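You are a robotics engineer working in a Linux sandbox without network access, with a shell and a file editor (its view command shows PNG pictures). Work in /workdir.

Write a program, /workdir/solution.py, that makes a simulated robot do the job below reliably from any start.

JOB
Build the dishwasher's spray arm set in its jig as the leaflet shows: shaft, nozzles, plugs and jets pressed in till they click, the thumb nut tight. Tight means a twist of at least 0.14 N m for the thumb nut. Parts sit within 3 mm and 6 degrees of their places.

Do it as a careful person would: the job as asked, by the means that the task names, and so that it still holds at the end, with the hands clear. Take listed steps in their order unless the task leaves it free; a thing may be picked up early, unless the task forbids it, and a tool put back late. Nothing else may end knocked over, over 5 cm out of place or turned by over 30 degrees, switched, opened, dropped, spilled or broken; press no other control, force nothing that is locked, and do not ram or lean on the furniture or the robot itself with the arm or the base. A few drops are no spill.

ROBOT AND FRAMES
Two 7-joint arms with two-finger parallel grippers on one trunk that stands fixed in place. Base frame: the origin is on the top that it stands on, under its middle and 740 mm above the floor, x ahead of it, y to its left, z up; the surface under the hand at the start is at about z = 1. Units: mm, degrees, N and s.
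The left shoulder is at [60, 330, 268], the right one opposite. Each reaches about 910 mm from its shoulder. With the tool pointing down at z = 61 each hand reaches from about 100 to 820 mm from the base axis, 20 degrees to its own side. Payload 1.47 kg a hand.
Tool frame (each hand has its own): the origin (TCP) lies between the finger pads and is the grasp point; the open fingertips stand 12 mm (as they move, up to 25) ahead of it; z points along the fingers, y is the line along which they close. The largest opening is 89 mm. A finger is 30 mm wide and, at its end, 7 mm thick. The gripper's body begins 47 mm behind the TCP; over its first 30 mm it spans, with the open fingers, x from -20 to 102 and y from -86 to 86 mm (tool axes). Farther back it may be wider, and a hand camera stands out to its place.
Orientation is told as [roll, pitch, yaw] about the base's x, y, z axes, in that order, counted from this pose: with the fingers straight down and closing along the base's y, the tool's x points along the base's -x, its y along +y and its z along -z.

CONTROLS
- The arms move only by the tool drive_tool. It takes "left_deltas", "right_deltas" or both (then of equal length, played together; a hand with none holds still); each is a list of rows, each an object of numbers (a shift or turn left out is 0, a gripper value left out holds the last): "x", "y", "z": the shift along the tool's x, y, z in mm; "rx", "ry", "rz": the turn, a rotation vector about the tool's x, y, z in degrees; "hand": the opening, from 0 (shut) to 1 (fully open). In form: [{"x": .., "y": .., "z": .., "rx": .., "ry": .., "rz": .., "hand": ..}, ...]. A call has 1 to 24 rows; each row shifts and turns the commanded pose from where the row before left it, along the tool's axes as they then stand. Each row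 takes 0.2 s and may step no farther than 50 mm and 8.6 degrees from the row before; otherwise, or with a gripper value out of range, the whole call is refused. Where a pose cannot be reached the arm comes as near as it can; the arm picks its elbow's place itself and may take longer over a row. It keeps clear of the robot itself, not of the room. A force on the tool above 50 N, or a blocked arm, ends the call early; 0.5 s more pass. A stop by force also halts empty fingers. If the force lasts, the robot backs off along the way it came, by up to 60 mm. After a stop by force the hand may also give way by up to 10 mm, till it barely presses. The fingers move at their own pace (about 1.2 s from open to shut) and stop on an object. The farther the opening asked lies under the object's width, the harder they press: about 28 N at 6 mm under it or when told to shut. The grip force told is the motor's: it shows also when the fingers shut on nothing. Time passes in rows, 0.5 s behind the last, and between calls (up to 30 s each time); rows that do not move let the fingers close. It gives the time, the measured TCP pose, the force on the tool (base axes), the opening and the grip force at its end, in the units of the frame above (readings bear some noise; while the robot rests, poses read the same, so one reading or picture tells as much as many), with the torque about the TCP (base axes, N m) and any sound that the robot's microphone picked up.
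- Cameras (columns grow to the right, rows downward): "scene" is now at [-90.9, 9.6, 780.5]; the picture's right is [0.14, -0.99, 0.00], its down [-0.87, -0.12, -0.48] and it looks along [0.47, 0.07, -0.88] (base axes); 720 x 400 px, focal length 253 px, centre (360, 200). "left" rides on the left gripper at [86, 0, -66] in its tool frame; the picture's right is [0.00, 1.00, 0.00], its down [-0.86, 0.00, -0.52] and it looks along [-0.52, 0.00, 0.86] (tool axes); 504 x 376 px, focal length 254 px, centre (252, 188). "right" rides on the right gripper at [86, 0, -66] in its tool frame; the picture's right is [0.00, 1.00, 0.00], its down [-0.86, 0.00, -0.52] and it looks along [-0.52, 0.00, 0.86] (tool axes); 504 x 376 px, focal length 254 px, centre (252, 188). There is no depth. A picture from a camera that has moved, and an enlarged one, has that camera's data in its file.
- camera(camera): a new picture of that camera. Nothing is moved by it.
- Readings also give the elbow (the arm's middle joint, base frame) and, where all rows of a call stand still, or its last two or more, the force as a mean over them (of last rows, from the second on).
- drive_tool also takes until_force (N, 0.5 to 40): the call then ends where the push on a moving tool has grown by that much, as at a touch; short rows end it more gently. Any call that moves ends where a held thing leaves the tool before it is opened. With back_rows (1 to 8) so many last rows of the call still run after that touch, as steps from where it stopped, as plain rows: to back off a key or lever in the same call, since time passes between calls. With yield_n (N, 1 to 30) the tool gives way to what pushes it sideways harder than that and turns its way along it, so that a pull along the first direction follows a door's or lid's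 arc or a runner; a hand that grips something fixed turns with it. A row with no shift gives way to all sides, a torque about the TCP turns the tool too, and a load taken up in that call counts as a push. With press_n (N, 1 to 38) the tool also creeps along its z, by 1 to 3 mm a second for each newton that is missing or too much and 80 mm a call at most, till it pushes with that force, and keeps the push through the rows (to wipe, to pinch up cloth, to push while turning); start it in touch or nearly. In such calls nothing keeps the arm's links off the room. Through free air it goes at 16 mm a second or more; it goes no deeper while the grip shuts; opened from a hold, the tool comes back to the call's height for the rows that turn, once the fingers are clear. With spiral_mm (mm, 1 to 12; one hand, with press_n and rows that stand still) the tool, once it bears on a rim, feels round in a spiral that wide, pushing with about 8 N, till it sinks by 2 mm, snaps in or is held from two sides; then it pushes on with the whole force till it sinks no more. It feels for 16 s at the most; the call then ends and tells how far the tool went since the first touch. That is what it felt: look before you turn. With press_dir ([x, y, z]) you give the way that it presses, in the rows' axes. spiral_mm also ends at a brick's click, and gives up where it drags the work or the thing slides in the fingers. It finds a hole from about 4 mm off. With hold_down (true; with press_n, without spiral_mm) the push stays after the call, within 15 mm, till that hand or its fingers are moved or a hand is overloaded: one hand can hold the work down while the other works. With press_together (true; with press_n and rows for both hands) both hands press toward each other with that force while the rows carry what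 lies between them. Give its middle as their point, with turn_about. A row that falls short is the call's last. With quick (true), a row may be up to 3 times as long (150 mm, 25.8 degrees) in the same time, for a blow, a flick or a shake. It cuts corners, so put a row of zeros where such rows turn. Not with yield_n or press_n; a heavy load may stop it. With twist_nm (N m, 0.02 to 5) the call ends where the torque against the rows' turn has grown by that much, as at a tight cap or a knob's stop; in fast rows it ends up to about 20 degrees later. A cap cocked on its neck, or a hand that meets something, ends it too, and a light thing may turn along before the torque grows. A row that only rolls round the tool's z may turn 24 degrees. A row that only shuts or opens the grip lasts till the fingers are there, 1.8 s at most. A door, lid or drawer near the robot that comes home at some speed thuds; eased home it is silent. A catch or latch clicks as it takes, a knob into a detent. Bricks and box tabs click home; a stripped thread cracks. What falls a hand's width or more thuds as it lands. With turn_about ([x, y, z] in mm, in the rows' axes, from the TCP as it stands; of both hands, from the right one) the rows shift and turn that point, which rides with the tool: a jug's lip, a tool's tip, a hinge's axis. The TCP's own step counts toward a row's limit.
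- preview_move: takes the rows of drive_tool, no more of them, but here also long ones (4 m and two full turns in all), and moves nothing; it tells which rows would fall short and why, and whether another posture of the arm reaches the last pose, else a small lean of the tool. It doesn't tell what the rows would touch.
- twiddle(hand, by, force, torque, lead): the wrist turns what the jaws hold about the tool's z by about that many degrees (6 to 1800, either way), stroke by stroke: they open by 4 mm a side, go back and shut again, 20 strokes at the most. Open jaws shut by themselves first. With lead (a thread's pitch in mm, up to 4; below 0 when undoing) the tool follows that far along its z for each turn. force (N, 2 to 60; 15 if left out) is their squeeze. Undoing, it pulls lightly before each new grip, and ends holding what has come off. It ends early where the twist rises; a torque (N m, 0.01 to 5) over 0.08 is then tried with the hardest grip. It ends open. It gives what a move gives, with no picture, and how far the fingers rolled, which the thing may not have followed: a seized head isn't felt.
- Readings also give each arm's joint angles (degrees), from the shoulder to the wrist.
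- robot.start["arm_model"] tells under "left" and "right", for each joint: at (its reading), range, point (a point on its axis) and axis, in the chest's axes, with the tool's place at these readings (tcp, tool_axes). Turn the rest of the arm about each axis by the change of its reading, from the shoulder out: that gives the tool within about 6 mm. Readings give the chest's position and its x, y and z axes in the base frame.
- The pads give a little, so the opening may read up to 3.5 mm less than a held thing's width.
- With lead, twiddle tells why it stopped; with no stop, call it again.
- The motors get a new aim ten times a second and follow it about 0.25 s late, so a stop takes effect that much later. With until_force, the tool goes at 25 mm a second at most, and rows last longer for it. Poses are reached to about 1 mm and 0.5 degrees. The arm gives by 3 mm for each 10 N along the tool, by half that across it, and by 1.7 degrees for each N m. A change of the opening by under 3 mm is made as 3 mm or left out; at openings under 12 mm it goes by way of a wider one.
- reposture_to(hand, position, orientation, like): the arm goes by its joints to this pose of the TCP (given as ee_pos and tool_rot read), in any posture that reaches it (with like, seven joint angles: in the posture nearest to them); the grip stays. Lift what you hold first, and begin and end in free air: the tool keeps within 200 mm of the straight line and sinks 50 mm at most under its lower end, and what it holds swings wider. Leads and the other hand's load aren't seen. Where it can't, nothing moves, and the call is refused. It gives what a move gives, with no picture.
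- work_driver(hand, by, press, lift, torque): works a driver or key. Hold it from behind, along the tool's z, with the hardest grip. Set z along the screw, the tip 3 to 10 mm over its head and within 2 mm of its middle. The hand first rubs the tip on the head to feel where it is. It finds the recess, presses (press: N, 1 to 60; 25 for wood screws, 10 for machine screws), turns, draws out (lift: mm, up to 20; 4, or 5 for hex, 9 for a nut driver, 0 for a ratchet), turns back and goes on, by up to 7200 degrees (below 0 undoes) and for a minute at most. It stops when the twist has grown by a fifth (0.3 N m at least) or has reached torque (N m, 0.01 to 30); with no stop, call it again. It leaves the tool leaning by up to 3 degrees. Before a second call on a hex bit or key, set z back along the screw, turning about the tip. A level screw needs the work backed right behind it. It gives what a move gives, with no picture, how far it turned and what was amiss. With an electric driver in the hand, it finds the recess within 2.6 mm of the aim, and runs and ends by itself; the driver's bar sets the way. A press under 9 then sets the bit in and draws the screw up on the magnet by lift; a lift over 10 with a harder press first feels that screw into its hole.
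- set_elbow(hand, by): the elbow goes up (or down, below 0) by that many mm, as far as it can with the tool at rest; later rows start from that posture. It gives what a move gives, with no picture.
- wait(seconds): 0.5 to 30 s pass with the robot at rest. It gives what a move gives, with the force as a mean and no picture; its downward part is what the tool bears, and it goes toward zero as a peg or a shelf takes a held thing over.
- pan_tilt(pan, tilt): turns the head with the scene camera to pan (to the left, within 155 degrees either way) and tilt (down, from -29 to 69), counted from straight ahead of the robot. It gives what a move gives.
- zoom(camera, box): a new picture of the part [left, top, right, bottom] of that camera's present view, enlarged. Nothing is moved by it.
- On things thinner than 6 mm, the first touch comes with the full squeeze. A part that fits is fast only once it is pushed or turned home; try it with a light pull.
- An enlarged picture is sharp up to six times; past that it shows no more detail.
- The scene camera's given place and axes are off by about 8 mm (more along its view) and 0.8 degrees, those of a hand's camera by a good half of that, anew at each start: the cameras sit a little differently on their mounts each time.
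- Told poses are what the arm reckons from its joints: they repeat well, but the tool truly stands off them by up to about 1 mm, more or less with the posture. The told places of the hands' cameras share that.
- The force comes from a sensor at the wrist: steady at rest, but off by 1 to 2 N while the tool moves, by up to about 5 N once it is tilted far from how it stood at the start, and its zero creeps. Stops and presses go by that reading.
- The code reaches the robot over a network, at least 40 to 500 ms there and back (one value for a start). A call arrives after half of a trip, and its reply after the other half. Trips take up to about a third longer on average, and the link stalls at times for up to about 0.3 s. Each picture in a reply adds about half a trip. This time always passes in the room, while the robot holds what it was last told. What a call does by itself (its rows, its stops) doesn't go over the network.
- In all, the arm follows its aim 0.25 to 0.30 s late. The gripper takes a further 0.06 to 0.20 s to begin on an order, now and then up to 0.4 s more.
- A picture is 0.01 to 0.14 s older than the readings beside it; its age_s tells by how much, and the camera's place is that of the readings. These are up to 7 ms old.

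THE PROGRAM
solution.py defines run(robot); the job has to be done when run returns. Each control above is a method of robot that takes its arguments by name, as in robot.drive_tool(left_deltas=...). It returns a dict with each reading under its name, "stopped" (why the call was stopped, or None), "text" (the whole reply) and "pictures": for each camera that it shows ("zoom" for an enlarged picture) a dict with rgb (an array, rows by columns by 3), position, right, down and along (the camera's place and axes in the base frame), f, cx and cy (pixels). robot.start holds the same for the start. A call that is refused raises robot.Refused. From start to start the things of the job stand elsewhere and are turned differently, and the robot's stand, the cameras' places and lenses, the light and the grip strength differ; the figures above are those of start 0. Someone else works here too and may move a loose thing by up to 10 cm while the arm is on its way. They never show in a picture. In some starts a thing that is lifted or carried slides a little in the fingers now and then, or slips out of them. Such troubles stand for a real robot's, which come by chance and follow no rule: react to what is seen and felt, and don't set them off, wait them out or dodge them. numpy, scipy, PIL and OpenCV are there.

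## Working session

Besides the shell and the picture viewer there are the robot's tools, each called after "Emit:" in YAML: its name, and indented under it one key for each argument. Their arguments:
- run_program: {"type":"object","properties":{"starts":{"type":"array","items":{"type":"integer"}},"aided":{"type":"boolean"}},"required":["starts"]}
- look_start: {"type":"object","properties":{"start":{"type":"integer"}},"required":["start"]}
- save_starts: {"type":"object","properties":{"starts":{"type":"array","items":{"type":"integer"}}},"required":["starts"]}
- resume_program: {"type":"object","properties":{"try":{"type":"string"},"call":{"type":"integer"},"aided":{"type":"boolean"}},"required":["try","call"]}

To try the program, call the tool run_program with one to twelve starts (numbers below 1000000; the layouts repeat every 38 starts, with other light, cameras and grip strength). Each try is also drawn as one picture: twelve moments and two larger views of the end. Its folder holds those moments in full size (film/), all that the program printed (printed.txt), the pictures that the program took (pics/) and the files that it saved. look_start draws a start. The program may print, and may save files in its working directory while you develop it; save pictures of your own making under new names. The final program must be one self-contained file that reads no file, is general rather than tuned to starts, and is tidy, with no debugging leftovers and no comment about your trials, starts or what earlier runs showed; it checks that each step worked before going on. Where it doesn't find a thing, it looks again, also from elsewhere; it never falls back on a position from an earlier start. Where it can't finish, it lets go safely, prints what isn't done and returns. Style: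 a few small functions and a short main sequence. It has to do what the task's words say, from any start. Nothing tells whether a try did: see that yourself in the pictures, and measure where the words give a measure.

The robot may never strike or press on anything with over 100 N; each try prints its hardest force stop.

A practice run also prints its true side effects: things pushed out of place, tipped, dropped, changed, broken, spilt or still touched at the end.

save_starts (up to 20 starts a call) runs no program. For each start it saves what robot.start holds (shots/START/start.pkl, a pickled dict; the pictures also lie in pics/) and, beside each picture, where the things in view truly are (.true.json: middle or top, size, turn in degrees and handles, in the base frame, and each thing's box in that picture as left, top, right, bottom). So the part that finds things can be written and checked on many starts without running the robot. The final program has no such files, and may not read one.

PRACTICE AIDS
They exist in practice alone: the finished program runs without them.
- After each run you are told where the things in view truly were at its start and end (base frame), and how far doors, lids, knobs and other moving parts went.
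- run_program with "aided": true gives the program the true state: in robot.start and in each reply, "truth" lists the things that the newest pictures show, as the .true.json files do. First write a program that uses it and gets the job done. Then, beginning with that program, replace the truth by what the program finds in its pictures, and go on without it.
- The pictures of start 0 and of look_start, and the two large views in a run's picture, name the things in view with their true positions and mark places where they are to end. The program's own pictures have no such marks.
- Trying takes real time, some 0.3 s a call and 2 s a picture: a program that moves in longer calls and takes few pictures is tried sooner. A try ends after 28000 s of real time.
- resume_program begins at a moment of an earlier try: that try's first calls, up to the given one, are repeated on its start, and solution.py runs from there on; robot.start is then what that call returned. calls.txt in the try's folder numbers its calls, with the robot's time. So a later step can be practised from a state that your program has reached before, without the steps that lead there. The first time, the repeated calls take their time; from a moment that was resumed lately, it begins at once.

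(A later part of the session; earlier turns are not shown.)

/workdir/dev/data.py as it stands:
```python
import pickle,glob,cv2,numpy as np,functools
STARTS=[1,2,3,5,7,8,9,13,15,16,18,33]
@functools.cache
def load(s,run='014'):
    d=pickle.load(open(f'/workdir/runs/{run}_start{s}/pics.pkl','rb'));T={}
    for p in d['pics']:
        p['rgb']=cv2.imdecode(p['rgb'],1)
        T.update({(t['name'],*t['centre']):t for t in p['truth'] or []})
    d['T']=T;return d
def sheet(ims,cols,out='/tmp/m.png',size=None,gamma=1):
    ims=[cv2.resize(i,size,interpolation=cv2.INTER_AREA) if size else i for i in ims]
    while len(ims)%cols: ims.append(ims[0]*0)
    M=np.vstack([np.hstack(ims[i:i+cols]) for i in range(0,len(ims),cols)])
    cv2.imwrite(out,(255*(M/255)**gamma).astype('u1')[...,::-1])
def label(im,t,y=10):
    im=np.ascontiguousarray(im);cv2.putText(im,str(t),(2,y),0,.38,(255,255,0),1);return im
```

```bash
cd /workdir && cat src/e_vision.py src/f_bench.py
```

```text
# ---------------------------------------------------------------- seeing

MOUNT = frame((86.4, 0, -66.4), z=90, x=-31.1)
WIDE = np.array([504, 376])


def sample(image, pixels):
    flat = pixels.reshape(-1, pixels.shape[-2], 2).astype(np.float32)
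    return cv2.remap(image, flat, None, cv2.INTER_LINEAR).reshape(pixels.shape[:-1] + image.shape[2:])


class Picture:
    """A hand camera's picture with the camera's pose."""

    def __init__(self, arm, data):
        told = frame(data['position'])
        told[:3, :3] = np.transpose([data['right'], data['down'], data['along']])
        told[:3, 3] += (arm.pose - told @ inverse(MOUNT))[:3, 3]
        self.tool, self.pose = told @ inverse(MOUNT), told @ arm.camera_error
        self.eye, self.to_camera = self.pose[:3, 3], inverse(self.pose)
        self.f, self.centre = data['f'], np.array([data['cx'], data['cy']]) - 0.5
        self.rgb = np.asarray(data['rgb'], np.float32)
        self.clear = np.ones(self.rgb.shape[:2], np.float32)
        balls = finger_balls(arm.width)
        for side, (a, b) in itertools.product((-1, 1), ((0, 9), (7, 12))):
            corners = balls[a:b, None, :3] + balls[a:b, None, 3:] * list(itertools.product((-1, 1), repeat=3))
            self.cover(self.clear, moved(self.tool, corners.reshape(-1, 3) * (1, side, 1)))
        self.slopes, self.grain = slopes(self.rgb, 1.0 if self.f > 400 else 0.6)

    def project(self, points):
        local = moved(self.to_camera, points)
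        return local[..., :2] / np.maximum(local[..., 2:], 5) * self.f + self.centre

    def scale(self, points):
        """Pixels to a millimetre at these points."""
        return self.f / np.maximum(moved(self.to_camera, points)[..., 2], 5)

    def ground(self, pixels, z):
        """The points at height z that the pixels show."""
        flat = (pixels - self.centre) / self.f
        rays = flat @ self.pose[:3, :2].T + self.pose[:3, 2]
        return self.eye + rays * (z - self.eye[2]) / np.minimum(rays[..., 2:], -1e-3)

    def cover(self, mask, points):
        cv2.fillConvexPoly(mask, cv2.convexHull(self.project(points).round().astype(np.int32)), 0)

    def masked(self, blocks, z):
        """The same picture, less those places at height z that the blocks hide."""
        other = copy.copy(self)
        pixels = np.mgrid[1.5:WIDE[0]:4, 1.5:WIDE[1]:4].T
        behind = hidden(blocks, self.eye, self.ground(pixels, z)).astype(np.float32)
        other.clear = self.clear * (cv2.resize(behind, WIDE) < 0.5)
        return other

    def unmasked(self):
        """The same picture, with the fingers left in."""
        other = copy.copy(self)
        other.clear = np.ones_like(self.clear)
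        return other

    def outline(self, shape, pose):
        """A posed shape's edges in view: their own points, their pixels and the normals there."""
        edges = shape.seen_from(moved(inverse(pose), self.eye))
        pixels = self.project(moved(pose, edges[:, :3]))
        along = self.project(moved(pose, edges[:, :3] + 0.1 * edges[:, 3:])) - pixels
        keep = np.unique((pixels / self.scale(moved(pose, shape.middle))).round(), axis=0, return_index=True)[1]
        return edges[keep, :3], pixels[keep], (along[:, ::-1] * (1, -1) / (length(along)[:, None] + 1e-9))[keep]

    def edges_near(self, shape, pose, reach):
        """For each point of the outline in the clear, the likeliest edge within `reach` mm and its strength."""
        points, pixels, normals = self.outline(shape, pose)
        keep = sample(self.clear, pixels) > 0.99
        if not keep.any():
            return points[keep], pixels[keep], normals[keep], np.zeros(0)
        points, pixels, normals = points[keep], pixels[keep], normals[keep]
        stride = np.maximum(reach * self.scale(moved(pose, points)), 2.5)[:, None] * normals / 15
        steps = np.arange(-15, 16)[:, None]
        slope = sample(self.slopes, pixels + steps[..., None] * stride)
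        across = (slope[..., :2] * doubled(normals)).sum(-1)
        strength, power = across / (slope[..., 2] + self.grain), np.sqrt(np.abs(across + slope[..., 2]))
        peak = (power > np.roll(power, 1, 0)) & (power >= np.roll(power, -1, 0)) & (np.abs(steps) < 15)
        merit = peak * np.maximum(strength, 0) * power ** 0.3 * np.exp(-(steps / 14) ** 2)
        found = pixels + steps[merit.argmax(0)] * stride
        low, top, high = np.sqrt(sample(self.slopes, found + np.array([-1, 0, 1])[:, None, None] * normals)[..., 2])
        found += np.clip((high - low) / np.maximum(2 * (2 * top - low - high), 1e-6), -0.5, 0.5)[:, None] * normals
        return points, found, normals, (strength * (merit > 0))[merit.argmax(0), np.arange(len(points))]


def doubled(normals):
    """Directions with their angle doubled, so that opposite ones are alike."""
    return np.stack([normals[:, 0] ** 2 - normals[:, 1] ** 2, 2 * normals[:, 0] * normals[:, 1]], -1)


def slopes(rgb, blur):
    """Per pixel the gradient's doubled direction and its power, and the power that mere grain has."""
    smooth = cv2.GaussianBlur(rgb, (0, 0), blur)
    light = 32 * (cv2.GaussianBlur(rgb, (0, 0), 6 * blur) + 30)
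    x, y = cv2.Scharr(smooth, -1, 1, 0) / light, cv2.Scharr(smooth, -1, 0, 1) / light
    xx, yy, xy = (x * x).sum(2), (y * y).sum(2), (x * y).sum(2)
    return np.dstack([xx - yy, 2 * xy, xx + yy]), 6 * np.percentile(xx + yy, 40) + 5e-5


def fit(shape, pose, pictures, slack, reach, axes=None):
    """Fits a shape to the edges in the pictures; gives its pose and the share of its outline that was found.

    `slack` tells how freely it may shift along and turn about `axes`: unless given, the base's at its middle.
    """
    axes = frame(moved(pose, shape.middle)) if axes is None else axes
    local, change = inverse(axes) @ pose, np.zeros(6)

    def posed(change):
        return axes @ nudge(change * slack) @ local

    def misses(change):
        pose = posed(change)
        return np.concatenate([((picture.project(moved(pose, points)) - pixels) * normals).sum(1)
                               for picture, (points, pixels, normals, _) in zip(pictures, found)])

    for span in np.geomspace(reach, 0.5, 3 + int(reach) // 2):
        found = [picture.edges_near(shape, posed(change), span) for picture in pictures]
        strength = np.concatenate([each[3] for each in found])
        if len(strength) < 15:
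            return pose, 0
        scale = np.concatenate([picture.scale(moved(pose, each[0])) for picture, each in zip(pictures, found)])
        jacobian = np.transpose([(misses(change + 0.01 * unit) - misses(change)) / 0.01 for unit in np.eye(6)])
        for tolerance in (span, span / 2, span / 3, span / 3):
            miss = misses(change)
            weighted = jacobian.T * strength / (1 + (miss / np.maximum(tolerance * scale, 0.5)) ** 2) / 4
            change -= np.linalg.solve(weighted @ jacobian + np.eye(6), weighted @ miss + change)
    return posed(change), np.mean(strength * np.exp(-(misses(change) / np.maximum(0.55 * scale, 1)) ** 2))


def match(picture, guesses, span):
    """Slides each guess (shape, pose, ...) by up to `span` mm over the table to where its edges agree best.

    Gives (agreement, shape, pose, ...) for each, best first.
    """
    centre = np.median([moved(pose, shape.middle) for shape, pose, *_ in guesses], 0)
    cell, templates = max(0.6, 1 / picture.scale(centre), span / 250), []
    for shape, pose, *_ in guesses:
        _, pixels, normals = picture.outline(shape, pose)
        spots = picture.ground(pixels, centre[2])[:, :2]
        along = picture.ground(pixels + normals[:, ::-1] * (0.1, -0.1), centre[2])[:, :2] - spots
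        cells = ((spots - centre[:2]) / cell).round().astype(int)
        keep = length(cells) * cell < shape.extent
        templates.append((cells[keep], -doubled(along / (length(along)[:, None] + 1e-9))[keep]))
    half, slide = max(np.abs(cells).max(initial=1) for cells, _ in templates), int(span / cell)
    steps = cell * np.arange(-half - slide, half + slide + 1)
    pixels = picture.project(centre + np.stack(np.meshgrid(steps, steps, 0), -1)[:, :, 0])
    rgb = cv2.GaussianBlur(picture.rgb, (0, 0), 0.4 * cell * picture.scale(centre))
    slope, grain = slopes(sample(rgb, pixels), 0.7)
    clear = cv2.erode(sample(picture.clear, pixels), np.ones((5, 5)))
    field, results = slope[..., :2] * (clear / (slope[..., 2] + 3 * grain))[..., None], []
    for (shape, pose, *rest), (cells, directions) in zip(guesses, templates):
        template = np.zeros((2 * half + 1, 2 * half + 1, 2), np.float32)
        np.add.at(template, tuple(cells.T[::-1] + half), directions / (len(cells) + 30))
        _, agreement, _, (x, y) = cv2.minMaxLoc(cv2.matchTemplate(field, template, cv2.TM_CCORR))
        results.append((agreement, shape, frame(((x - slide) * cell, (y - slide) * cell, 0)) @ pose, *rest))
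    return sorted(results, key=lambda result: -result[0])


def calibrate(arm, shots):
    """Finds how the camera really sits on the hand, from the open fingers in several of its pictures."""
    arm.camera_error = np.eye(4)
    picture = Picture(arm, dict(shots[0], rgb=np.mean([shot['rgb'] for shot in shots], 0))).unmasked()
    pads, axes = finger_shape(arm.width), picture.tool @ frame((0, 0, fingertip(arm.width)))
    axes[:3, :3] = picture.pose[:3, :3]
    guesses = [(pads, frame(axes[:3, 2] * depth) @ picture.tool) for depth in range(-20, 21, 2)]
    fits = [fit(pads, guess[2], [picture], (9, 9, 9, 0, 0, 1.5), 2, axes) for guess in match(picture, guesses, 25)[:6]]
    seen, support = max(fits, key=lambda result: result[1])
    arm.camera_error = picture.to_camera @ picture.tool @ inverse(seen) @ picture.pose
    return support


def coloured(rgb, colour):
    """Which pixels may be of this colour, in any light."""
    r, g, b = np.moveaxis(rgb, -1, 0) + 6
    green = (g > 1.2 * r) & (g > b)
    return {'any': r > 0, 'green': green,
            'blue': (b > 1.35 * r) & (b > 1.15 * g),
            'brass': (r > 1.5 * b) & (g > 1.3 * b) & (r > 0.95 * g),
            'red': (r > 1.5 * g) & (r > 1.5 * b) & (g < 1.3 * b),
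            'black': (r + g + b < 240) & (np.ptp(rgb, axis=-1) < 16),
            'white': (r + g + b > 200) & (np.ptp(rgb, axis=-1) < 0.3 * g)}[colour]


def colour_share(picture, kind, pose):
    """How much of a posed part has the colour of its kind."""
    pixels = picture.outline(kind.shape, pose)[1]
    return coloured(sample(picture.rgb, 0.8 * pixels + 0.2 * pixels.mean(0)), kind.colour).mean()


def rest_pose(kind, foot, turn, tilt):
    """The pose of a part that rests, turned and tilted like this, with its middle over a point."""
    pose = frame(foot, z=turn, y=tilt)
    pose[:2, 3] -= (pose[:3, :3] @ kind.shape.middle)[:2]
    return raised(pose, -kind.shape.underside(tilt))


def resting(kind, foot):
    """The poses in which a part can come to rest over a point."""
    for tilt in kind.rests:
        turns = range(0, 360, 12) if tilt % 180 else [0]
        for turn in range(0, 360 if tilt else 90, 5) if kind is SHAFT else turns:
            yield rest_pose(kind, foot, turn, tilt)


def identify(pictures, foot, kinds, span=14):
    """The part that the last close picture shows within `span` mm of a point: its support, kind and pose.

    Earlier pictures of it help to tell which way it lies.
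    """
    *earlier, picture = pictures
    near = sample(picture.rgb, picture.project(foot + (0, 0, 10) + np.mgrid[-span:span, -span:span, :1].T[0]))
    results = [(0, 0, None, None)]
    for kind in kinds:
        if coloured(near, kind.colour).sum() < 30:
            continue
        guesses = match(picture, [(kind.shape, pose) for pose in resting(kind, foot)], span)
        tried = []
        for agreement, shape, pose in guesses:
            tried.append(round(pose[2, 2], 2))
            if (agreement > max(0.12, 0.6 * guesses[0][0]) and (len(tried) < 5 or tried.count(tried[-1]) == 1)
                    and colour_share(picture, kind, pose) > 0.35):
                pose, support = fit(shape, pose, [picture], (3, 3, 0, 1, 1, 8), 1.5)
                support *= 0.8 if abs(pose[2, 2]) < 0.9 and kind not in (NOZZLE, JET, PLUG) else 1
                total = support + sum(fit(shape, pose, [other], (1, 1, 0, 0, 0, 2), 2.5)[1] for other in earlier)
                results.append((total, support, kind, pose))
    return max(results, key=lambda result: result[0])[1:]


def seek(picture, shape, poses, span):
    """Finds a long thing within `span` mm of one of the poses; gives its pose, or None if it is not in plain view."""
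    matches = match(picture, [(shape, pose) for pose in poses], span)[:3]
    fits = [fit(shape, pose, [picture], (5, 5, 0, 0, 0, 3), 4) for _, _, pose in matches]
    fits = [(pose, support) for pose, support in fits if sample(picture.clear, picture.outline(shape, pose)[1]).mean() > 0.6]
    pose, _ = max(fits, key=lambda result: result[1], default=(None, 0))
    if pose is not None and fit(shape, pose, [picture], (3, 3, 2, 1, 1, 1), 3)[1] > 0.62:
        return pose
    return None


def blobs(picture):
    """Points over the table where something small has edges on all sides, the plainest first."""
    field = picture.slopes[..., :2] / (picture.slopes[..., 2:] + 2 * picture.grain)
    pixels, sides = np.mgrid[:WIDE[0], :WIDE[1]].T, []
    scale = picture.scale(picture.ground(pixels, 12))[..., None]
    for angle in np.radians(range(0, 360, 30)):
        way = np.array([np.cos(angle), np.sin(angle)])
        edge = cv2.GaussianBlur(np.maximum(field @ doubled(way[None])[0], 0) ** 2, (0, 0), 1.4)
        sides.append(np.max([sample(edge, pixels + radius * scale * way) for radius in range(5, 20, 2)], 0))
    closed = cv2.GaussianBlur(np.sort(sides, 0)[:5].mean(0), (0, 0), 2) * picture.clear
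    rows, columns = np.nonzero((closed == ndimage.maximum_filter(closed, 13)) & (closed > 0.06))
    order = np.argsort(-closed[rows, columns])
    return picture.ground(np.transpose([columns, rows])[order], 12)


# ---------------------------------------------------------------- the bench

FAR = 2000
FOUND = 0.42
TABLE = block(np.eye(4), (-FAR, -FAR, -100), (FAR, FAR, -8))
MAST = [block(np.eye(4), (-110, -50, 0), (70, 50, 105)), block(frame(y=-7), (-35, -25, 0), (25, 25, 800), 10)]
# Measured from the jig: the 2 mm mat under it, then the walls and the next workplace, which the arms keep out of.
MAT = ((-156, -423, -FAR), (174, 423, FAR))
SURROUNDINGS = [((-FAR, 585, 0), (FAR, FAR, FAR)), ((375, -FAR, 0), (FAR, FAR, FAR)), ((-160, -FAR, 0), (400, -470, 25)),
                ((-160, -FAR, 0), (400, -478, 60)), ((-200, -FAR, 0), (400, -700, 130)), ((170, -FAR, 0), (400, -750, 270))]


@dataclass(eq=False)
class Thing:
    kind: Kind
    pose: np.ndarray
    pictures: tuple = ()
    mounted: bool = False

    @property
    def middle(self):
        return moved(self.pose, self.kind.shape.middle)

    def blocks(self, margin=0):
        return [block(self.pose, low, high, margin) for low, high in self.kind.shape.bulk]


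class Bench(Mover):
    """Knows what lies where, and looks for what it does not know."""

    def __init__(self, robot):
        super().__init__(robot)
        self.things, self.room, self.unknown = [], [], []
        self.jig = self.mat = self.spots = self.doubt = None

    def call(self, control, **arguments):
        reply = super().call(control, **arguments)
        for arm in self.arms:
            part = arm.held
            if part and arm.width < 0.5 * part.kind.width:
                part.pose = arm.pose @ arm.hold
                arm.carry(None)
                self.forget(part)
                raise Failed(f'the {part.kind.name} slipped out of the fingers')
        return reply

    def blocks(self, skip=None):
        return [TABLE, *MAST, *self.room, *self.unknown, *self.clutter(skip)]

    def clutter(self, skip=None, margin=0):
        return [each for thing in self.things if thing is not skip for each in thing.blocks(margin)]

    def columns(self):
        return [block(frame(arm.base, z=turn), (-62, -28, 0), (62, 28, 300)) for arm in self.arms for turn in (0, 45, 90, 135)]

    def loose(self, kind):
        return [thing for thing in self.things if thing.kind is kind and not thing.mounted]

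    def foot(self, point):
        """The point on the table or the mat that is under this one."""
        return np.array([*point[:2], 2.0 * (distance_to([self.mat], point) < 0)])

    def picture(self, arm, point=None, size=0):
        """The whole view of an arm's camera, or an enlarged one that is `size` mm high around a point."""
        if point is None:
            return Picture(arm, self.robot.camera(camera=arm.name)['pictures'][arm.name])
        lens = self.robot.start['pictures'][arm.name]['f']
        local = moved(inverse(arm.pose @ MOUNT @ arm.camera_error), point)
        half = WIDE / 2 * np.clip(size * lens / local[2] / WIDE[1], 1 / 6, 0.9)
        centre = np.clip(WIDE / 2 + lens * local[:2] / local[2], half, WIDE - half)
        box = np.round([*centre - half, *centre + half], 1).tolist()
        return Picture(arm, self.robot.zoom(camera=arm.name, box=box)['pictures']['zoom'])

    def blind(self, tool, point, skip=None):
        """How much of the space around a point is hidden from the camera of a tool at this pose."""
        around = np.add(point, [(0, 0, -5), (10, 0, 0), (-10, 0, 0), (0, 10, 0), (0, -10, 0)])
        return np.mean(hidden(MAST + self.columns() + self.clutter(skip), (tool @ MOUNT)[:3, 3], around))

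    def look(self, point, distance, slants, skip=None):
        """Brings a hand's camera to a new place with a clear view of a point; gives that arm."""
        options = []
        for (rank, slant), turn in itertools.product(enumerate(slants), range(0, 360, 30)):
            tool = frame(point, z=turn, y=slant - 31, x=180) @ frame(-moved(MOUNT, (0, 0, distance)))
            stale = any(difference(tool, arm.pose) < 80 for arm in self.arms)
            options.append(Option([tool], 0.7 * rank + 9 * self.blind(tool, point, skip) + 3 * stale + 0.5 * self.random.random()))
        return self.begin(self.rank(options, OPEN), OPEN).arm

    def find_jig(self):
        """Looks along the bench for the jig and the leaflet behind it, staying high until they are known."""
        left = self.arms[0]
        centres, radii, _ = left.balls(left.q[None], left.width)
        wall = max(500, (centres[0, :, 1] + radii).max() + 10)
        self.unknown = [block(np.eye(4), low, (FAR, FAR, top)) for low, top in
                        (((150, -FAR, 0), 140), ((580, -FAR, 0), 270), ((720, -FAR, 0), FAR), ((-FAR, wall, 0), FAR))]
        between = np.mean([arm.pose[1, 3] for arm in self.arms])
        for aside in (0, 150, -150, 60, -300, -60):
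            point = (350, np.clip(between + aside, -300, 330), 0)
            picture = self.picture(self.look(point, 470, (0, 15, 30)))
            pose = seek(picture, JIG.shape, [frame(point, z=turn) for turn in range(-20, 21)], 280)
            if pose is not None:
                return pose
        raise Failed('the jig was not found')

    def find_leaflet(self):
        guesses = [self.jig.pose @ frame((225, 0, 0), z=turn, y=25) for turn in range(-8, 9)]
        self.unknown = self.unknown[:1] + [block(self.jig.pose @ frame((165, 0, 0), y=25), (0, -280, 0), (200, 280, 310))]
        for ahead in (130, 150, 110, 90):
            picture = self.picture(self.look(moved(self.jig.pose, (ahead, 0, 0)), 400, (0, 15, 30)))
            pose = seek(picture, LEAFLET.shape, guesses, 60)
            if pose is not None:
                self.things.append(Thing(LEAFLET, pose))
                self.unknown.pop()
                return

    def survey(self):
        """Calibrates the cameras, finds the jig and looks over the whole workplace around it."""
        for arm in self.arms:
            calibrate(arm, [self.robot.start['pictures'][arm.name]])
        self.jig = Thing(JIG, self.find_jig(), mounted=True)
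        self.things.append(self.jig)
        origin = frame(self.jig.pose[:3, 3])
        self.mat, self.room = block(origin, *MAT), [block(origin, *corners) for corners in SURROUNDINGS]
        self.find_leaflet()
        self.spots = np.mgrid[10:origin[0, 3] + 350:20, origin[1, 3] - 455:origin[1, 3] + 570:20, 12:13].reshape(3, -1).T
        self.doubt = np.ones(len(self.spots))
        for _ in range(8):
            self.explore()
        self.find(SHAFT)
        self.unknown.pop(0)

    def explore(self):
        """Looks at the piece of the table that is least known."""
        self.doubt *= np.where(distance_to(MAST + self.columns() + self.jig.blocks(), self.spots) < 0, 0.5, 1)
        self.doubt *= distance_to([each for thing in self.loose(LEAFLET) for each in thing.blocks()], self.spots) > 0
        nearness = np.exp(-(length(self.spots[::3, None] - self.spots) / 130) ** 2)
        best = np.argmax(nearness @ self.doubt)
        self.doubt *= 1 - 0.5 * nearness[best]
        try:
            self.scan(self.look(self.spots[3 * best] * (1, 1, 0), 340, (0, 15, 30, 45)))
        except NoWay:
            pass

    def scan(self, arm):
        """Adds the things that are new in the view of an arm's camera."""
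        centres, radii, rank = arm.balls(arm.q[None], arm.width)
        own = [block(frame(centre), (0, 0, 0), (0, 0, 0), 0.75 * radius) for centre, radius in zip(centres[0, rank < 4], radii)]
        behind = block(np.eye(4), (-FAR, -FAR, 0), (-40, FAR, 30))
        wide = self.picture(arm).masked([behind, *own, *self.columns(), *MAST, *self.room], 12)
        centre = wide.ground(WIDE / 2, 2)
        for kind in LONG_THINGS:
            if not any(thing.kind is kind for thing in self.things):
                guesses = [frame(centre, z=turn) for turn in np.arange(-90, 90, 1.5)]
                pose = seek(wide.masked(self.clutter(), 18), kind.shape, guesses, 260)
                self.things += [Thing(kind, pose)] if pose is not None else []
        wide = wide.masked(self.clutter(margin=3), 12)
        seen = sample(cv2.erode(wide.clear, np.ones((9, 9)), borderValue=0), wide.project(self.spots))
        self.doubt *= 1 - 0.95 * seen * np.exp(-(length(self.spots - centre) / 330) ** 4)
        for point in blobs(wide)[:16]:
            if not hidden(self.clutter(margin=3), wide.eye, point):
                close = self.picture(arm, point, 100)
                support, kind, pose = identify([close], self.foot(point), SMALL_PARTS, 16)
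                if support > FOUND and distance_to(self.clutter(), moved(pose, kind.shape.middle)) > 0:
                    self.things.append(Thing(kind, pose, (close,)))

    def find(self, kind):
        """A loose part of this kind, the one nearest to the hand that is at work."""
        for _ in range(24):
            if self.loose(kind):
                hand = min((arm.pose[:3, 3] for arm in self.arms), key=lambda place: place[2])
                return min(self.loose(kind), key=lambda thing: length(thing.middle - hand) + 10 * tilt_of(thing.pose))
            self.explore()
        raise Missing(f'no {kind.name} was found')

    def forget(self, thing):
        """Notes that a thing is no longer where it was, and is most likely near there."""
        self.things = [other for other in self.things if other is not thing]
        self.doubt += 0.03 + 4 * np.exp(-(length((self.spots - thing.middle)[:, :2]) / 110) ** 2)

    def refresh(self, arm, thing):
        """Takes a loose thing's pose from a new picture; tells whether it is still there."""
        if thing.kind in LONG_THINGS:
            picture = self.picture(arm).masked(self.clutter(thing), thing.middle[2])
            guess = match(picture, [(thing.kind.shape, thing.pose @ frame(z=turn)) for turn in (-1, 0, 1)], 12)[0][2]
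            pose, support = fit(thing.kind.shape, guess, [picture], (3, 3, 0.3, 0.1, 0.1, 2), 3)
        else:
            picture = self.picture(arm, thing.middle, 90)
            kinds = (PLUG, SLEEVE) if thing.kind.colour == 'black' else (thing.kind,)
            support, kind, pose = identify([*thing.pictures, picture], self.foot(thing.middle), kinds)
            support *= kind is thing.kind
        if support > FOUND:
            thing.pose, thing.pictures = pose, (*thing.pictures[-1:], picture)
        return support > FOUND
```

```bash
cd /workdir && cat src/g_job.py; cat dev/mk.sh dev/trace.py dev/ed.py dev/rec.py
```

```text
# ---------------------------------------------------------------- taking and putting down

HOVER = 55
ROOM = 14


def grasp(kind, lean, tilts):
    """The tool's pose in a part's axes, leaning so far and clear of the table at each tilt of the part."""
    pad = frame((0, 0, kind.grip + 5), y=lean, x=180)
    for tilt in tilts:
        up = frame(y=tilt)[2, :3]
        spare = min(moved(pad, [(10, 0, 0), (-10, 0, 0)]) @ up) - 5 - kind.shape.underside(tilt)
        pad[:3, 3] += max(0, 1.5 - spare) * up
    return pad @ frame((0, 0, 5 - fingertip(kind.width)))


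def grasps(part, straight):
    """Tool poses that take a part, with their costs: along its axis, or in any way that lets it be put down better."""
    kind, tilt = part.kind, tilt_of(part.pose)
    if tilt < 20:
        turns = range(-90, 270, 180 if kind in LONG_THINGS else 15)
        leans = (0,) if straight else (0, -12, 12, -24, 24, -38, -52)
        return [(part.pose @ frame(z=turn) @ grasp(kind, lean, [0]), abs(lean) / 15) for turn in turns for lean in leans]
    lying, after = frame(part.pose[:3, 3], z=heading(part.pose[:, 2]), y=tilt), 0 if tilt < 110 else 90
    leans = [] if straight else [lean for lean in range(-150, -25, 5) if max(abs(lean + tilt), abs(lean + after)) < 68]
    return [(lying @ grasp(kind, lean, [tilt, after]) @ frame(z=flip), abs(lean + 90) / 10) for lean in leans for flip in (0, 180)]


def backed(pose, distance=HOVER):
    return pose @ frame((0, 0, -distance))


def approach(bench, part, arms):
    """Brings an open hand in front of a part, if it can one of `arms` and straight; gives the arm and its grasp."""
    for _ in range(4):
        for straight, room in ((True, ROOM), (True, 7), (False, ROOM), (False, 7)):
            options = [Option([backed(pose), backed(pose, 25), pose], cost + 6 * bench.blind(backed(pose), part.middle, part))
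                       for pose, cost in grasps(part, straight)]
            ranked = bench.rank(options, part.kind.width + room, arms if straight else None, bench.blocks(part))
            if ranked:
                break
        else:
            break
        arm = bench.begin(ranked, part.kind.width + room).arm
        bench.call('wait', seconds=0.5)
        if bench.refresh(arm, part):
            poses = [pose for pose, _ in grasps(part, straight) if difference(backed(pose), arm.pose) < 12]
            if poses:
                return arm, min(poses, key=lambda pose: difference(backed(pose), arm.pose))
        elif not bench.refresh(bench.look(part.middle, 230, (35, 20, 50), part), part):
            break
    bench.forget(part)
    raise Failed(f'the {part.kind.name} is not where it was seen, or out of reach')


def pick(bench, part, arms):
    """Takes a part up from the table; gives the arm that holds it."""
    arm, pose = approach(bench, part, arms)
    bench.drive(arm, backed(pose, HOVER - 8))
    bench.drive(arm, pose, 5, until_force=8)
    if difference(arm.pose, pose) < 4:
        bench.grip(arm, 0)
    if abs(arm.width - part.kind.width + 0.7) > 2.2:
        bench.grip(arm, part.kind.width + 7)
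        bench.drive(arm, backed(pose))
        bench.forget(part)
        raise Failed(f'the fingers missed the {part.kind.name}')
    bench.things.remove(part)
    arm.carry(part)
    bench.drive(arm, raised(backed(pose, HOVER - 15), 20), 15)
    return arm


def check_hold(bench, arm, picture):
    """Finds in a picture how the part really sits between the fingers."""
    shape, view = arm.held.kind.shape, picture.unmasked()
    tips = picture.tool @ frame((0, 0, fingertip(arm.width) - 5))
    pose = picture.tool @ frame((0, -moved(arm.hold, (0, 0, arm.held.kind.grip))[1], 0)) @ arm.hold
    pose, support = fit(shape, pose, [view], (1.5, 0.3, 0.7, 0.3, 2, 1), 2.5, tips)
    arm.hold = inverse(picture.tool) @ pose
    return support


def release(bench, arm, room=8):
    """Opens the fingers a little and draws them back; gives the part where they left it."""
    part = arm.held
    part.pose, part.pictures = arm.pose @ arm.hold, ()
    bench.things.append(part)
    arm.carry(None)
    bench.grip(arm, part.kind.width + room)
    bench.drive(arm, raised(backed(arm.pose), 5), 20)
    return part


def free_spots(bench, kind, arms):
    """Level places on the table with room for a part and for one of the arms to come straight down on it."""
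    spots, blocks = bench.spots, bench.blocks()[1:] + bench.columns()
    room = np.minimum(distance_to(blocks, spots), distance_to(blocks, spots + (0, 0, 180)) - 40)
    reach = np.min([np.abs(length(spots - arm.base) - 450) for arm in arms], 0)
    merit = np.minimum(room, 70) - 0.2 * reach + 20 * (distance_to([bench.mat], spots) < 0) - 30 * np.minimum(bench.doubt, 1)
    merit[(np.abs(distance_to([bench.mat], spots)) < 25) | (room < 20 + kind.width / 2) | (reach > 260)] = -np.inf
    for _ in range(8):
        if merit.max() > -np.inf:
            best = spots[merit.argmax()]
            yield bench.foot(best), -merit.max() / 30
            merit[length(spots - best) < 70] = -np.inf


def put_down(bench, arm, arms):
    """Puts the held part on a free spot: upright if the grip allows it, else on its side."""
    kind, back = arm.held.kind, -inverse(arm.hold)[:3, 2]
    tilt = 0 if angle_between(back, (0, 0, 1)) < 80 else 90
    hold = arm.hold @ frame(z=heading(-back) if tilt else 0)
    options = []
    for (spot, cost), turn in itertools.product(free_spots(bench, kind, arms), range(0, 360, 30)):
        pose = rest_pose(kind, spot, turn, tilt) @ inverse(hold)
        if distance_to(bench.blocks()[1:] + bench.columns(), moved(pose, np.array(arm.load)[:, :3])).min() > 15:
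            options.append(Option([raised(pose, 50), pose, raised(backed(pose), 5)], cost))
    pose = bench.begin(bench.rank(options, kind.width + 8, [arm])).poses[1]
    bench.drive(arm, raised(pose, 6), 15)
    bench.drive(arm, raised(pose, -2), 0.6, until_force=3)
    release(bench, arm)


# ---------------------------------------------------------------- mounting

SHAFT_END = Shape((), [(6, 92), (6, 107), (4, 107), (4, 123)])


@dataclass
class Seat:
    """Where a kind of part belongs in the axes of the thing that takes it, and how far it slides in or on."""
    kind: Kind
    base: Thing
    place: tuple
    depth: float

    def tool(self, hold, near):
        """The tool's pose with the held part at home, turned as little as may be from the pose `near`."""
        home = self.base.pose @ frame(self.place)
        turn = heading((inverse(home) @ near @ hold)[:, 0])
        return home @ frame(z=round(turn / self.kind.symmetry) * self.kind.symmetry) @ inverse(hold)

    def lowest(self, tool):
        """That pose, raised to keep the palm off the shaft's end."""
        return raised(tool, max(0, self.base.pose[2, 3] + 80.5 - tool[2, 3]) * (self.base.kind is SHAFT))


def ways_in(bench, seat, hold, arms=None):
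    """The ways to bring a held part from where its seat is in view down onto it, best first."""
    options, mouth = [], moved(seat.base.pose, seat.place) + (0, 0, seat.depth + 5)
    for turn in range(-90, 270, max(seat.kind.symmetry, 30)):
        home = seat.tool(hold, frame(z=turn, x=180))
        for aside in (-70, 70) if seat.kind in LONG_THINGS else (0,):
            above = raised(home, seat.depth + 35) @ frame((0, aside, 0))
            options.append(Option([above, raised(home, seat.depth), seat.lowest(home)], 6 * bench.blind(above, mouth, seat.base)))
    return bench.rank(options, seat.kind.width + 8, arms)


def locate(bench, seat, picture, held):
    """Takes the pose of the thing that has the seat from a picture."""
    base, mouth = seat.base, seat.base.pose @ frame(seat.place) @ frame((0, 0, seat.depth))
    shape = SHAFT_END if base.kind is SHAFT else base.kind.shape
    view = picture.masked(bench.clutter(base) + held.blocks(), mouth[2, 3] - 10 * (base.kind is not WASH_ARM and base.kind is not RINSE_ARM))
    pose, support = fit(shape, base.pose, [view], (2, 2, 0.3, 0, 0, base.kind is not SHAFT), 4, mouth)
    base.pose = pose
    return support


def line_up(bench, arm, seat):
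    """Brings the held part just over the mouth of its seat; gives the tool's pose with the part at home."""
    bench.begin(ways_in(bench, seat, arm.hold, [arm]))
    bench.call('wait', seconds=0.5)
    mouth, foot = moved(seat.base.pose, seat.place) + (0, 0, seat.depth), (arm.pose @ arm.hold)[:3, 3]
    if seat.kind in LONG_THINGS:
        check_hold(bench, arm, bench.picture(arm))
        picture = bench.picture(arm, mouth, 70)
    else:
        picture = bench.picture(arm, (mouth + foot) / 2, 110)
        check_hold(bench, arm, picture)
    locate(bench, seat, picture, Thing(seat.kind, arm.pose @ arm.hold))
    home = seat.tool(arm.hold, arm.pose)
    bench.drive(arm, raised(home, seat.depth + 10), 20)
    bench.drive(arm, raised(home, seat.depth + 3), 3)
    return home


def push_in(bench, arm, seat):
    """Presses the held part into its seat till it clicks."""
    for _ in range(3):
        home = line_up(bench, arm, seat)
        replies = [bench.drive(arm, raised(home, -2), 0.7, yield_n=1, until_force=8)]
        if 'snap' not in str(replies[-1].get('heard')):
            replies.append(bench.drive(arm, raised(arm.pose, -23), 1, yield_n=1, until_force=30))
        if 'snap' not in str(replies[-1].get('heard')):
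            replies.append(bench.play(arm, [{'z': 0}] * 3, press_n=28, spiral_mm=2))
        if 'snap' in str(replies[-1].get('heard')):
            return release(bench, arm)
        bench.drive(arm, raised(home, seat.depth + 20), 5)
    raise Failed(f'the {seat.kind.name} did not click in')


def slide_on(bench, arm, seat):
    """Threads the held part onto the shaft, as far as the hand can follow it."""
    home = line_up(bench, arm, seat)
    goal = seat.lowest(home)
    bench.drive(arm, raised(home, seat.depth - 20), 1.5, yield_n=1, until_force=8)
    bench.drive(arm, goal, 3, yield_n=2, until_force=8)
    return release(bench, arm)


def screw_on(bench, arm, seat):
    """Sets the nut on the thread and turns it tight."""
    home = line_up(bench, arm, seat)
    bench.drive(arm, raised(home, seat.depth - 5), 0.7, yield_n=1, until_force=5)
    part = arm.held
    arm.carry(None)
    for _ in range(5):
        reply = bench.call('twiddle', hand=arm.name, by=1800, force=15, torque=0.22, lead=1.25)
        if reply['stopped']:
            break
    arm.held = part
    return release(bench, arm)


def mount(bench, action, seat):
    """Fetches a part and mounts it, trying again when something goes amiss; gives the mounted part."""
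    arms = [arm for arm in bench.arms if ways_in(bench, seat, inverse(grasp(seat.kind, 0, [0])), [arm])]
    for _ in range(5):
        try:
            for arm in bench.arms:
                if arm.held:
                    put_down(bench, arm, arms)
            arm = pick(bench, bench.find(seat.kind), arms)
            if arm in arms and tilt_of(arm.hold) > 173:
                part = action(bench, arm, seat)
                part.pose, part.mounted = seat.base.pose @ frame(seat.place), True
                return part
        except Missing:
            raise
        except Failed as failure:
            print(f'Trying again: {failure}')
    raise Failed(f'the {seat.kind.name} could not be mounted')


def build(bench):
    def onto_shaft(kind, height, action=slide_on):
        return mount(bench, action, Seat(kind, shaft, (0, 0, height), SHAFT.shape.height - height))

    def into_holes(kind, bar, holes):
        for hole in holes:
            mount(bench, push_in, Seat(kind, bar, (0, hole, bar.kind.shape.height - 8), 8))

    shaft = mount(bench, push_in, Seat(SHAFT, bench.jig, (0, 0, 14), 12))
    onto_shaft(RING, 20)
    onto_shaft(BUSH, 28)
    wash_arm = onto_shaft(WASH_ARM, 38)
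    into_holes(PLUG, wash_arm, (-167, 167))
    into_holes(NOZZLE, wash_arm, (-45, 45, -85, 85, -125, 125))
    onto_shaft(SLEEVE, 58)
    rinse_arm = onto_shaft(RINSE_ARM, 82)
    into_holes(JET, rinse_arm, (-75, -165, 75, 165))
    onto_shaft(BUSH, 98)
    onto_shaft(NUT, 108, screw_on)


def run(robot):
    bench = Bench(robot)
    try:
        bench.survey()
        build(bench)
    except Failed as failure:
        print(f'Not done: {failure}')
    for arm in bench.arms:
        bench.park(arm)
cd /workdir; cat src/*.py dev/trace.py "$@" > solution.py; python3 -c "import solution"; wc -l src/*.py | tail -1


# ======== DEV TRACE
import pickle as _pk, time as _tm, traceback as _tb
np.set_printoptions(suppress=True, precision=1, linewidth=250)
_LOG=[];_REC=[];_T=[0]
def _log(*a): _LOG.append(f'{len(_REC):4d} {_T[0]:6.1f} '+' '.join(map(str,a)))
def _six(a,b=None):
    d=a if b is None else a@inverse(b);return f"{a[:3,3]-(0 if b is None else b[:3,3])} r{Rotation.from_matrix(d[:3,:3]).as_rotvec(degrees=True)}"
class _Proxy:
    def __init__(s,r): s._r=r;s.start=r.start;s.Refused=r.Refused
    def __getattr__(s,n):
        def f(**k):
            try: r=getattr(s._r,n)(**k)
            except s.Refused as e: _REC.append((n,k,str(e)));_log('   REFUSED',n,str(e)[:200]);raise
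            keep=dict(r);keep['pictures']={c:dict(p,rgb=cv2.imencode('.png',p['rgb'])[1]) for c,p in r.get('pictures',{}).items() if n in('camera','zoom')}
            _REC.append((n,k,keep));_T[0]=r.get('time_s',_T[0])
            h=k.get('hand') or ('left' if 'left_deltas' in k else 'right');x={a:b for a,b in k.items() if a not in('left_deltas','right_deltas','position','orientation','like','hand','seconds','camera','box')}
            if 'left_ee_pos' in r:
                extra=[l[:150] for l in r['text'].split('\n') if not l.startswith(('left_','right_','chest','head pan','time_s','left joints','right joints'))]
                extra=' | '.join(extra).replace('the force on the tool changed by as much as was asked','FORCE').split('; the commanded')[0]
                if x or extra or 'hand' in str(k.get(h+'_deltas')): _log('     ',n[:5],h[0],x or '',np.array(r[h+'_ee_pos']),np.array(r[h+'_tool_rot']),'F',np.array(r[h+'_force']),'w',r[h+'_grip_width'],extra)
            return r
        return f
def _wrap(owner,name,before=None,after=None):
    g=owner if isinstance(owner,dict) else None;f=g[name] if g else getattr(owner,name)
    def w(*a,**k):
        m=before(*a,**k) if before else None
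        r=f(*a,**k)
        if after: after(m,r,*a,**k)
        return r
    g.__setitem__(name,w) if g else setattr(owner,name,w)
_G=globals()
def _th(t): return f'{t.kind.name}{t.middle.round().astype(int)}t{tilt_of(t.pose):.0f}'
_wrap(_G,'calibrate',None,lambda m,r,a,*x:_log('cal',a.name,round(r,2),_six(a.camera_error)))
_wrap(Bench,'scan',lambda b,a:(len(b.things),len(_REC)),lambda m,r,b,a:_log('scan',a.name,a.pose[:3,3].round(),'pics',len(_REC)-m[1],*[_th(t) for t in b.things[m[0]:]]))
_wrap(Bench,'refresh',lambda b,a,t:t.middle,lambda m,r,b,a,t:_log('  refresh',a.name,r,_th(t),t.middle-m))
_wrap(_G,'mount',lambda b,ac,s:_log('MOUNT',s.kind.name,s.place))
_wrap(_G,'put_down',lambda b,a,*x:_log('  PUTDOWN',a.name,a.held.kind.name,round(180-tilt_of(a.hold))))
_wrap(_G,'check_hold',lambda b,a,*x:a.hold,lambda m,r,b,a,*x:_log('  hold',r and round(r,2),_six(a.hold,m),'at',a.hold[:3,3]))
_wrap(_G,'locate',lambda b,s,*x:s.base.pose@frame(s.place),lambda m,r,b,s,*x:_log('  locate',r and round(r,2),_six(s.base.pose@frame(s.place),m),'at',moved(s.base.pose,s.place)))
_wrap(_G,'line_up',None,lambda m,r,b,a,s:_log('  home',r[:3,3],'now',a.pose[:3,3]))
_print=print
def print(*a): _log('PRINT',*a);_print(*[str(x)[:110] for x in a])
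_run=run
def run(robot):
    t=_tm.time();c=_tm.process_time()
    try: _run(_Proxy(robot))
    except Exception: _log(_tb.format_exc());_print(_tb.format_exc()[-400:])
    _print('real',round(_tm.time()-t),'cpu',round(_tm.process_time()-c),'calls',len(_REC))
    open('log.txt','w').write('\n'.join(_LOG)+'\n');_pk.dump((robot.start,_REC),open('rec.pkl','wb'))
def sub(f,*pairs):
    import glob
    f=glob.glob('/workdir/src/'+f+'*')[0] if '/' not in f else f
    s=open(f).read()
    for a,b in zip(pairs[::2],pairs[1::2]):
        assert s.count(a)==1,(f,a,s.count(a)); s=s.replace(a,b)
    open(f,'w').write(s)
def fn(f,name,new):
    """replace a def/class by name"""
    import glob,ast
    f=glob.glob('/workdir/src/'+f+'*')[0];s=open(f).read();L=s.split('\n')
    n=[n for n in ast.walk(ast.parse(s)) if getattr(n,'name',None)==name and hasattr(n,'body')];assert len(n)==1,(name,len(n));n=n[0]
    a=min([n.lineno]+[d.lineno for d in n.decorator_list]);b=n.end_lineno
    if not new.strip():
        while b<len(L) and not L[b].strip(): b+=1
    L[a-1:b]=new.strip('\n').split('\n') if new.strip() else []
    open(f,'w').write('\n'.join(L))
import sys;sys.path.insert(0,'/workdir/dev')
import pickle,cv2,numpy as np,glob
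from data import sheet,label
np.set_printoptions(suppress=True,precision=1,linewidth=220)
def rec(run):
    return pickle.load(open(glob.glob(f'/workdir/runs/{run.replace("_","_start")}/rec.pkl')[0],'rb'))
def img(R,i):
    p=list(R[i][2]['pictures'].values())[0];return cv2.imdecode(p['rgb'],1)
```

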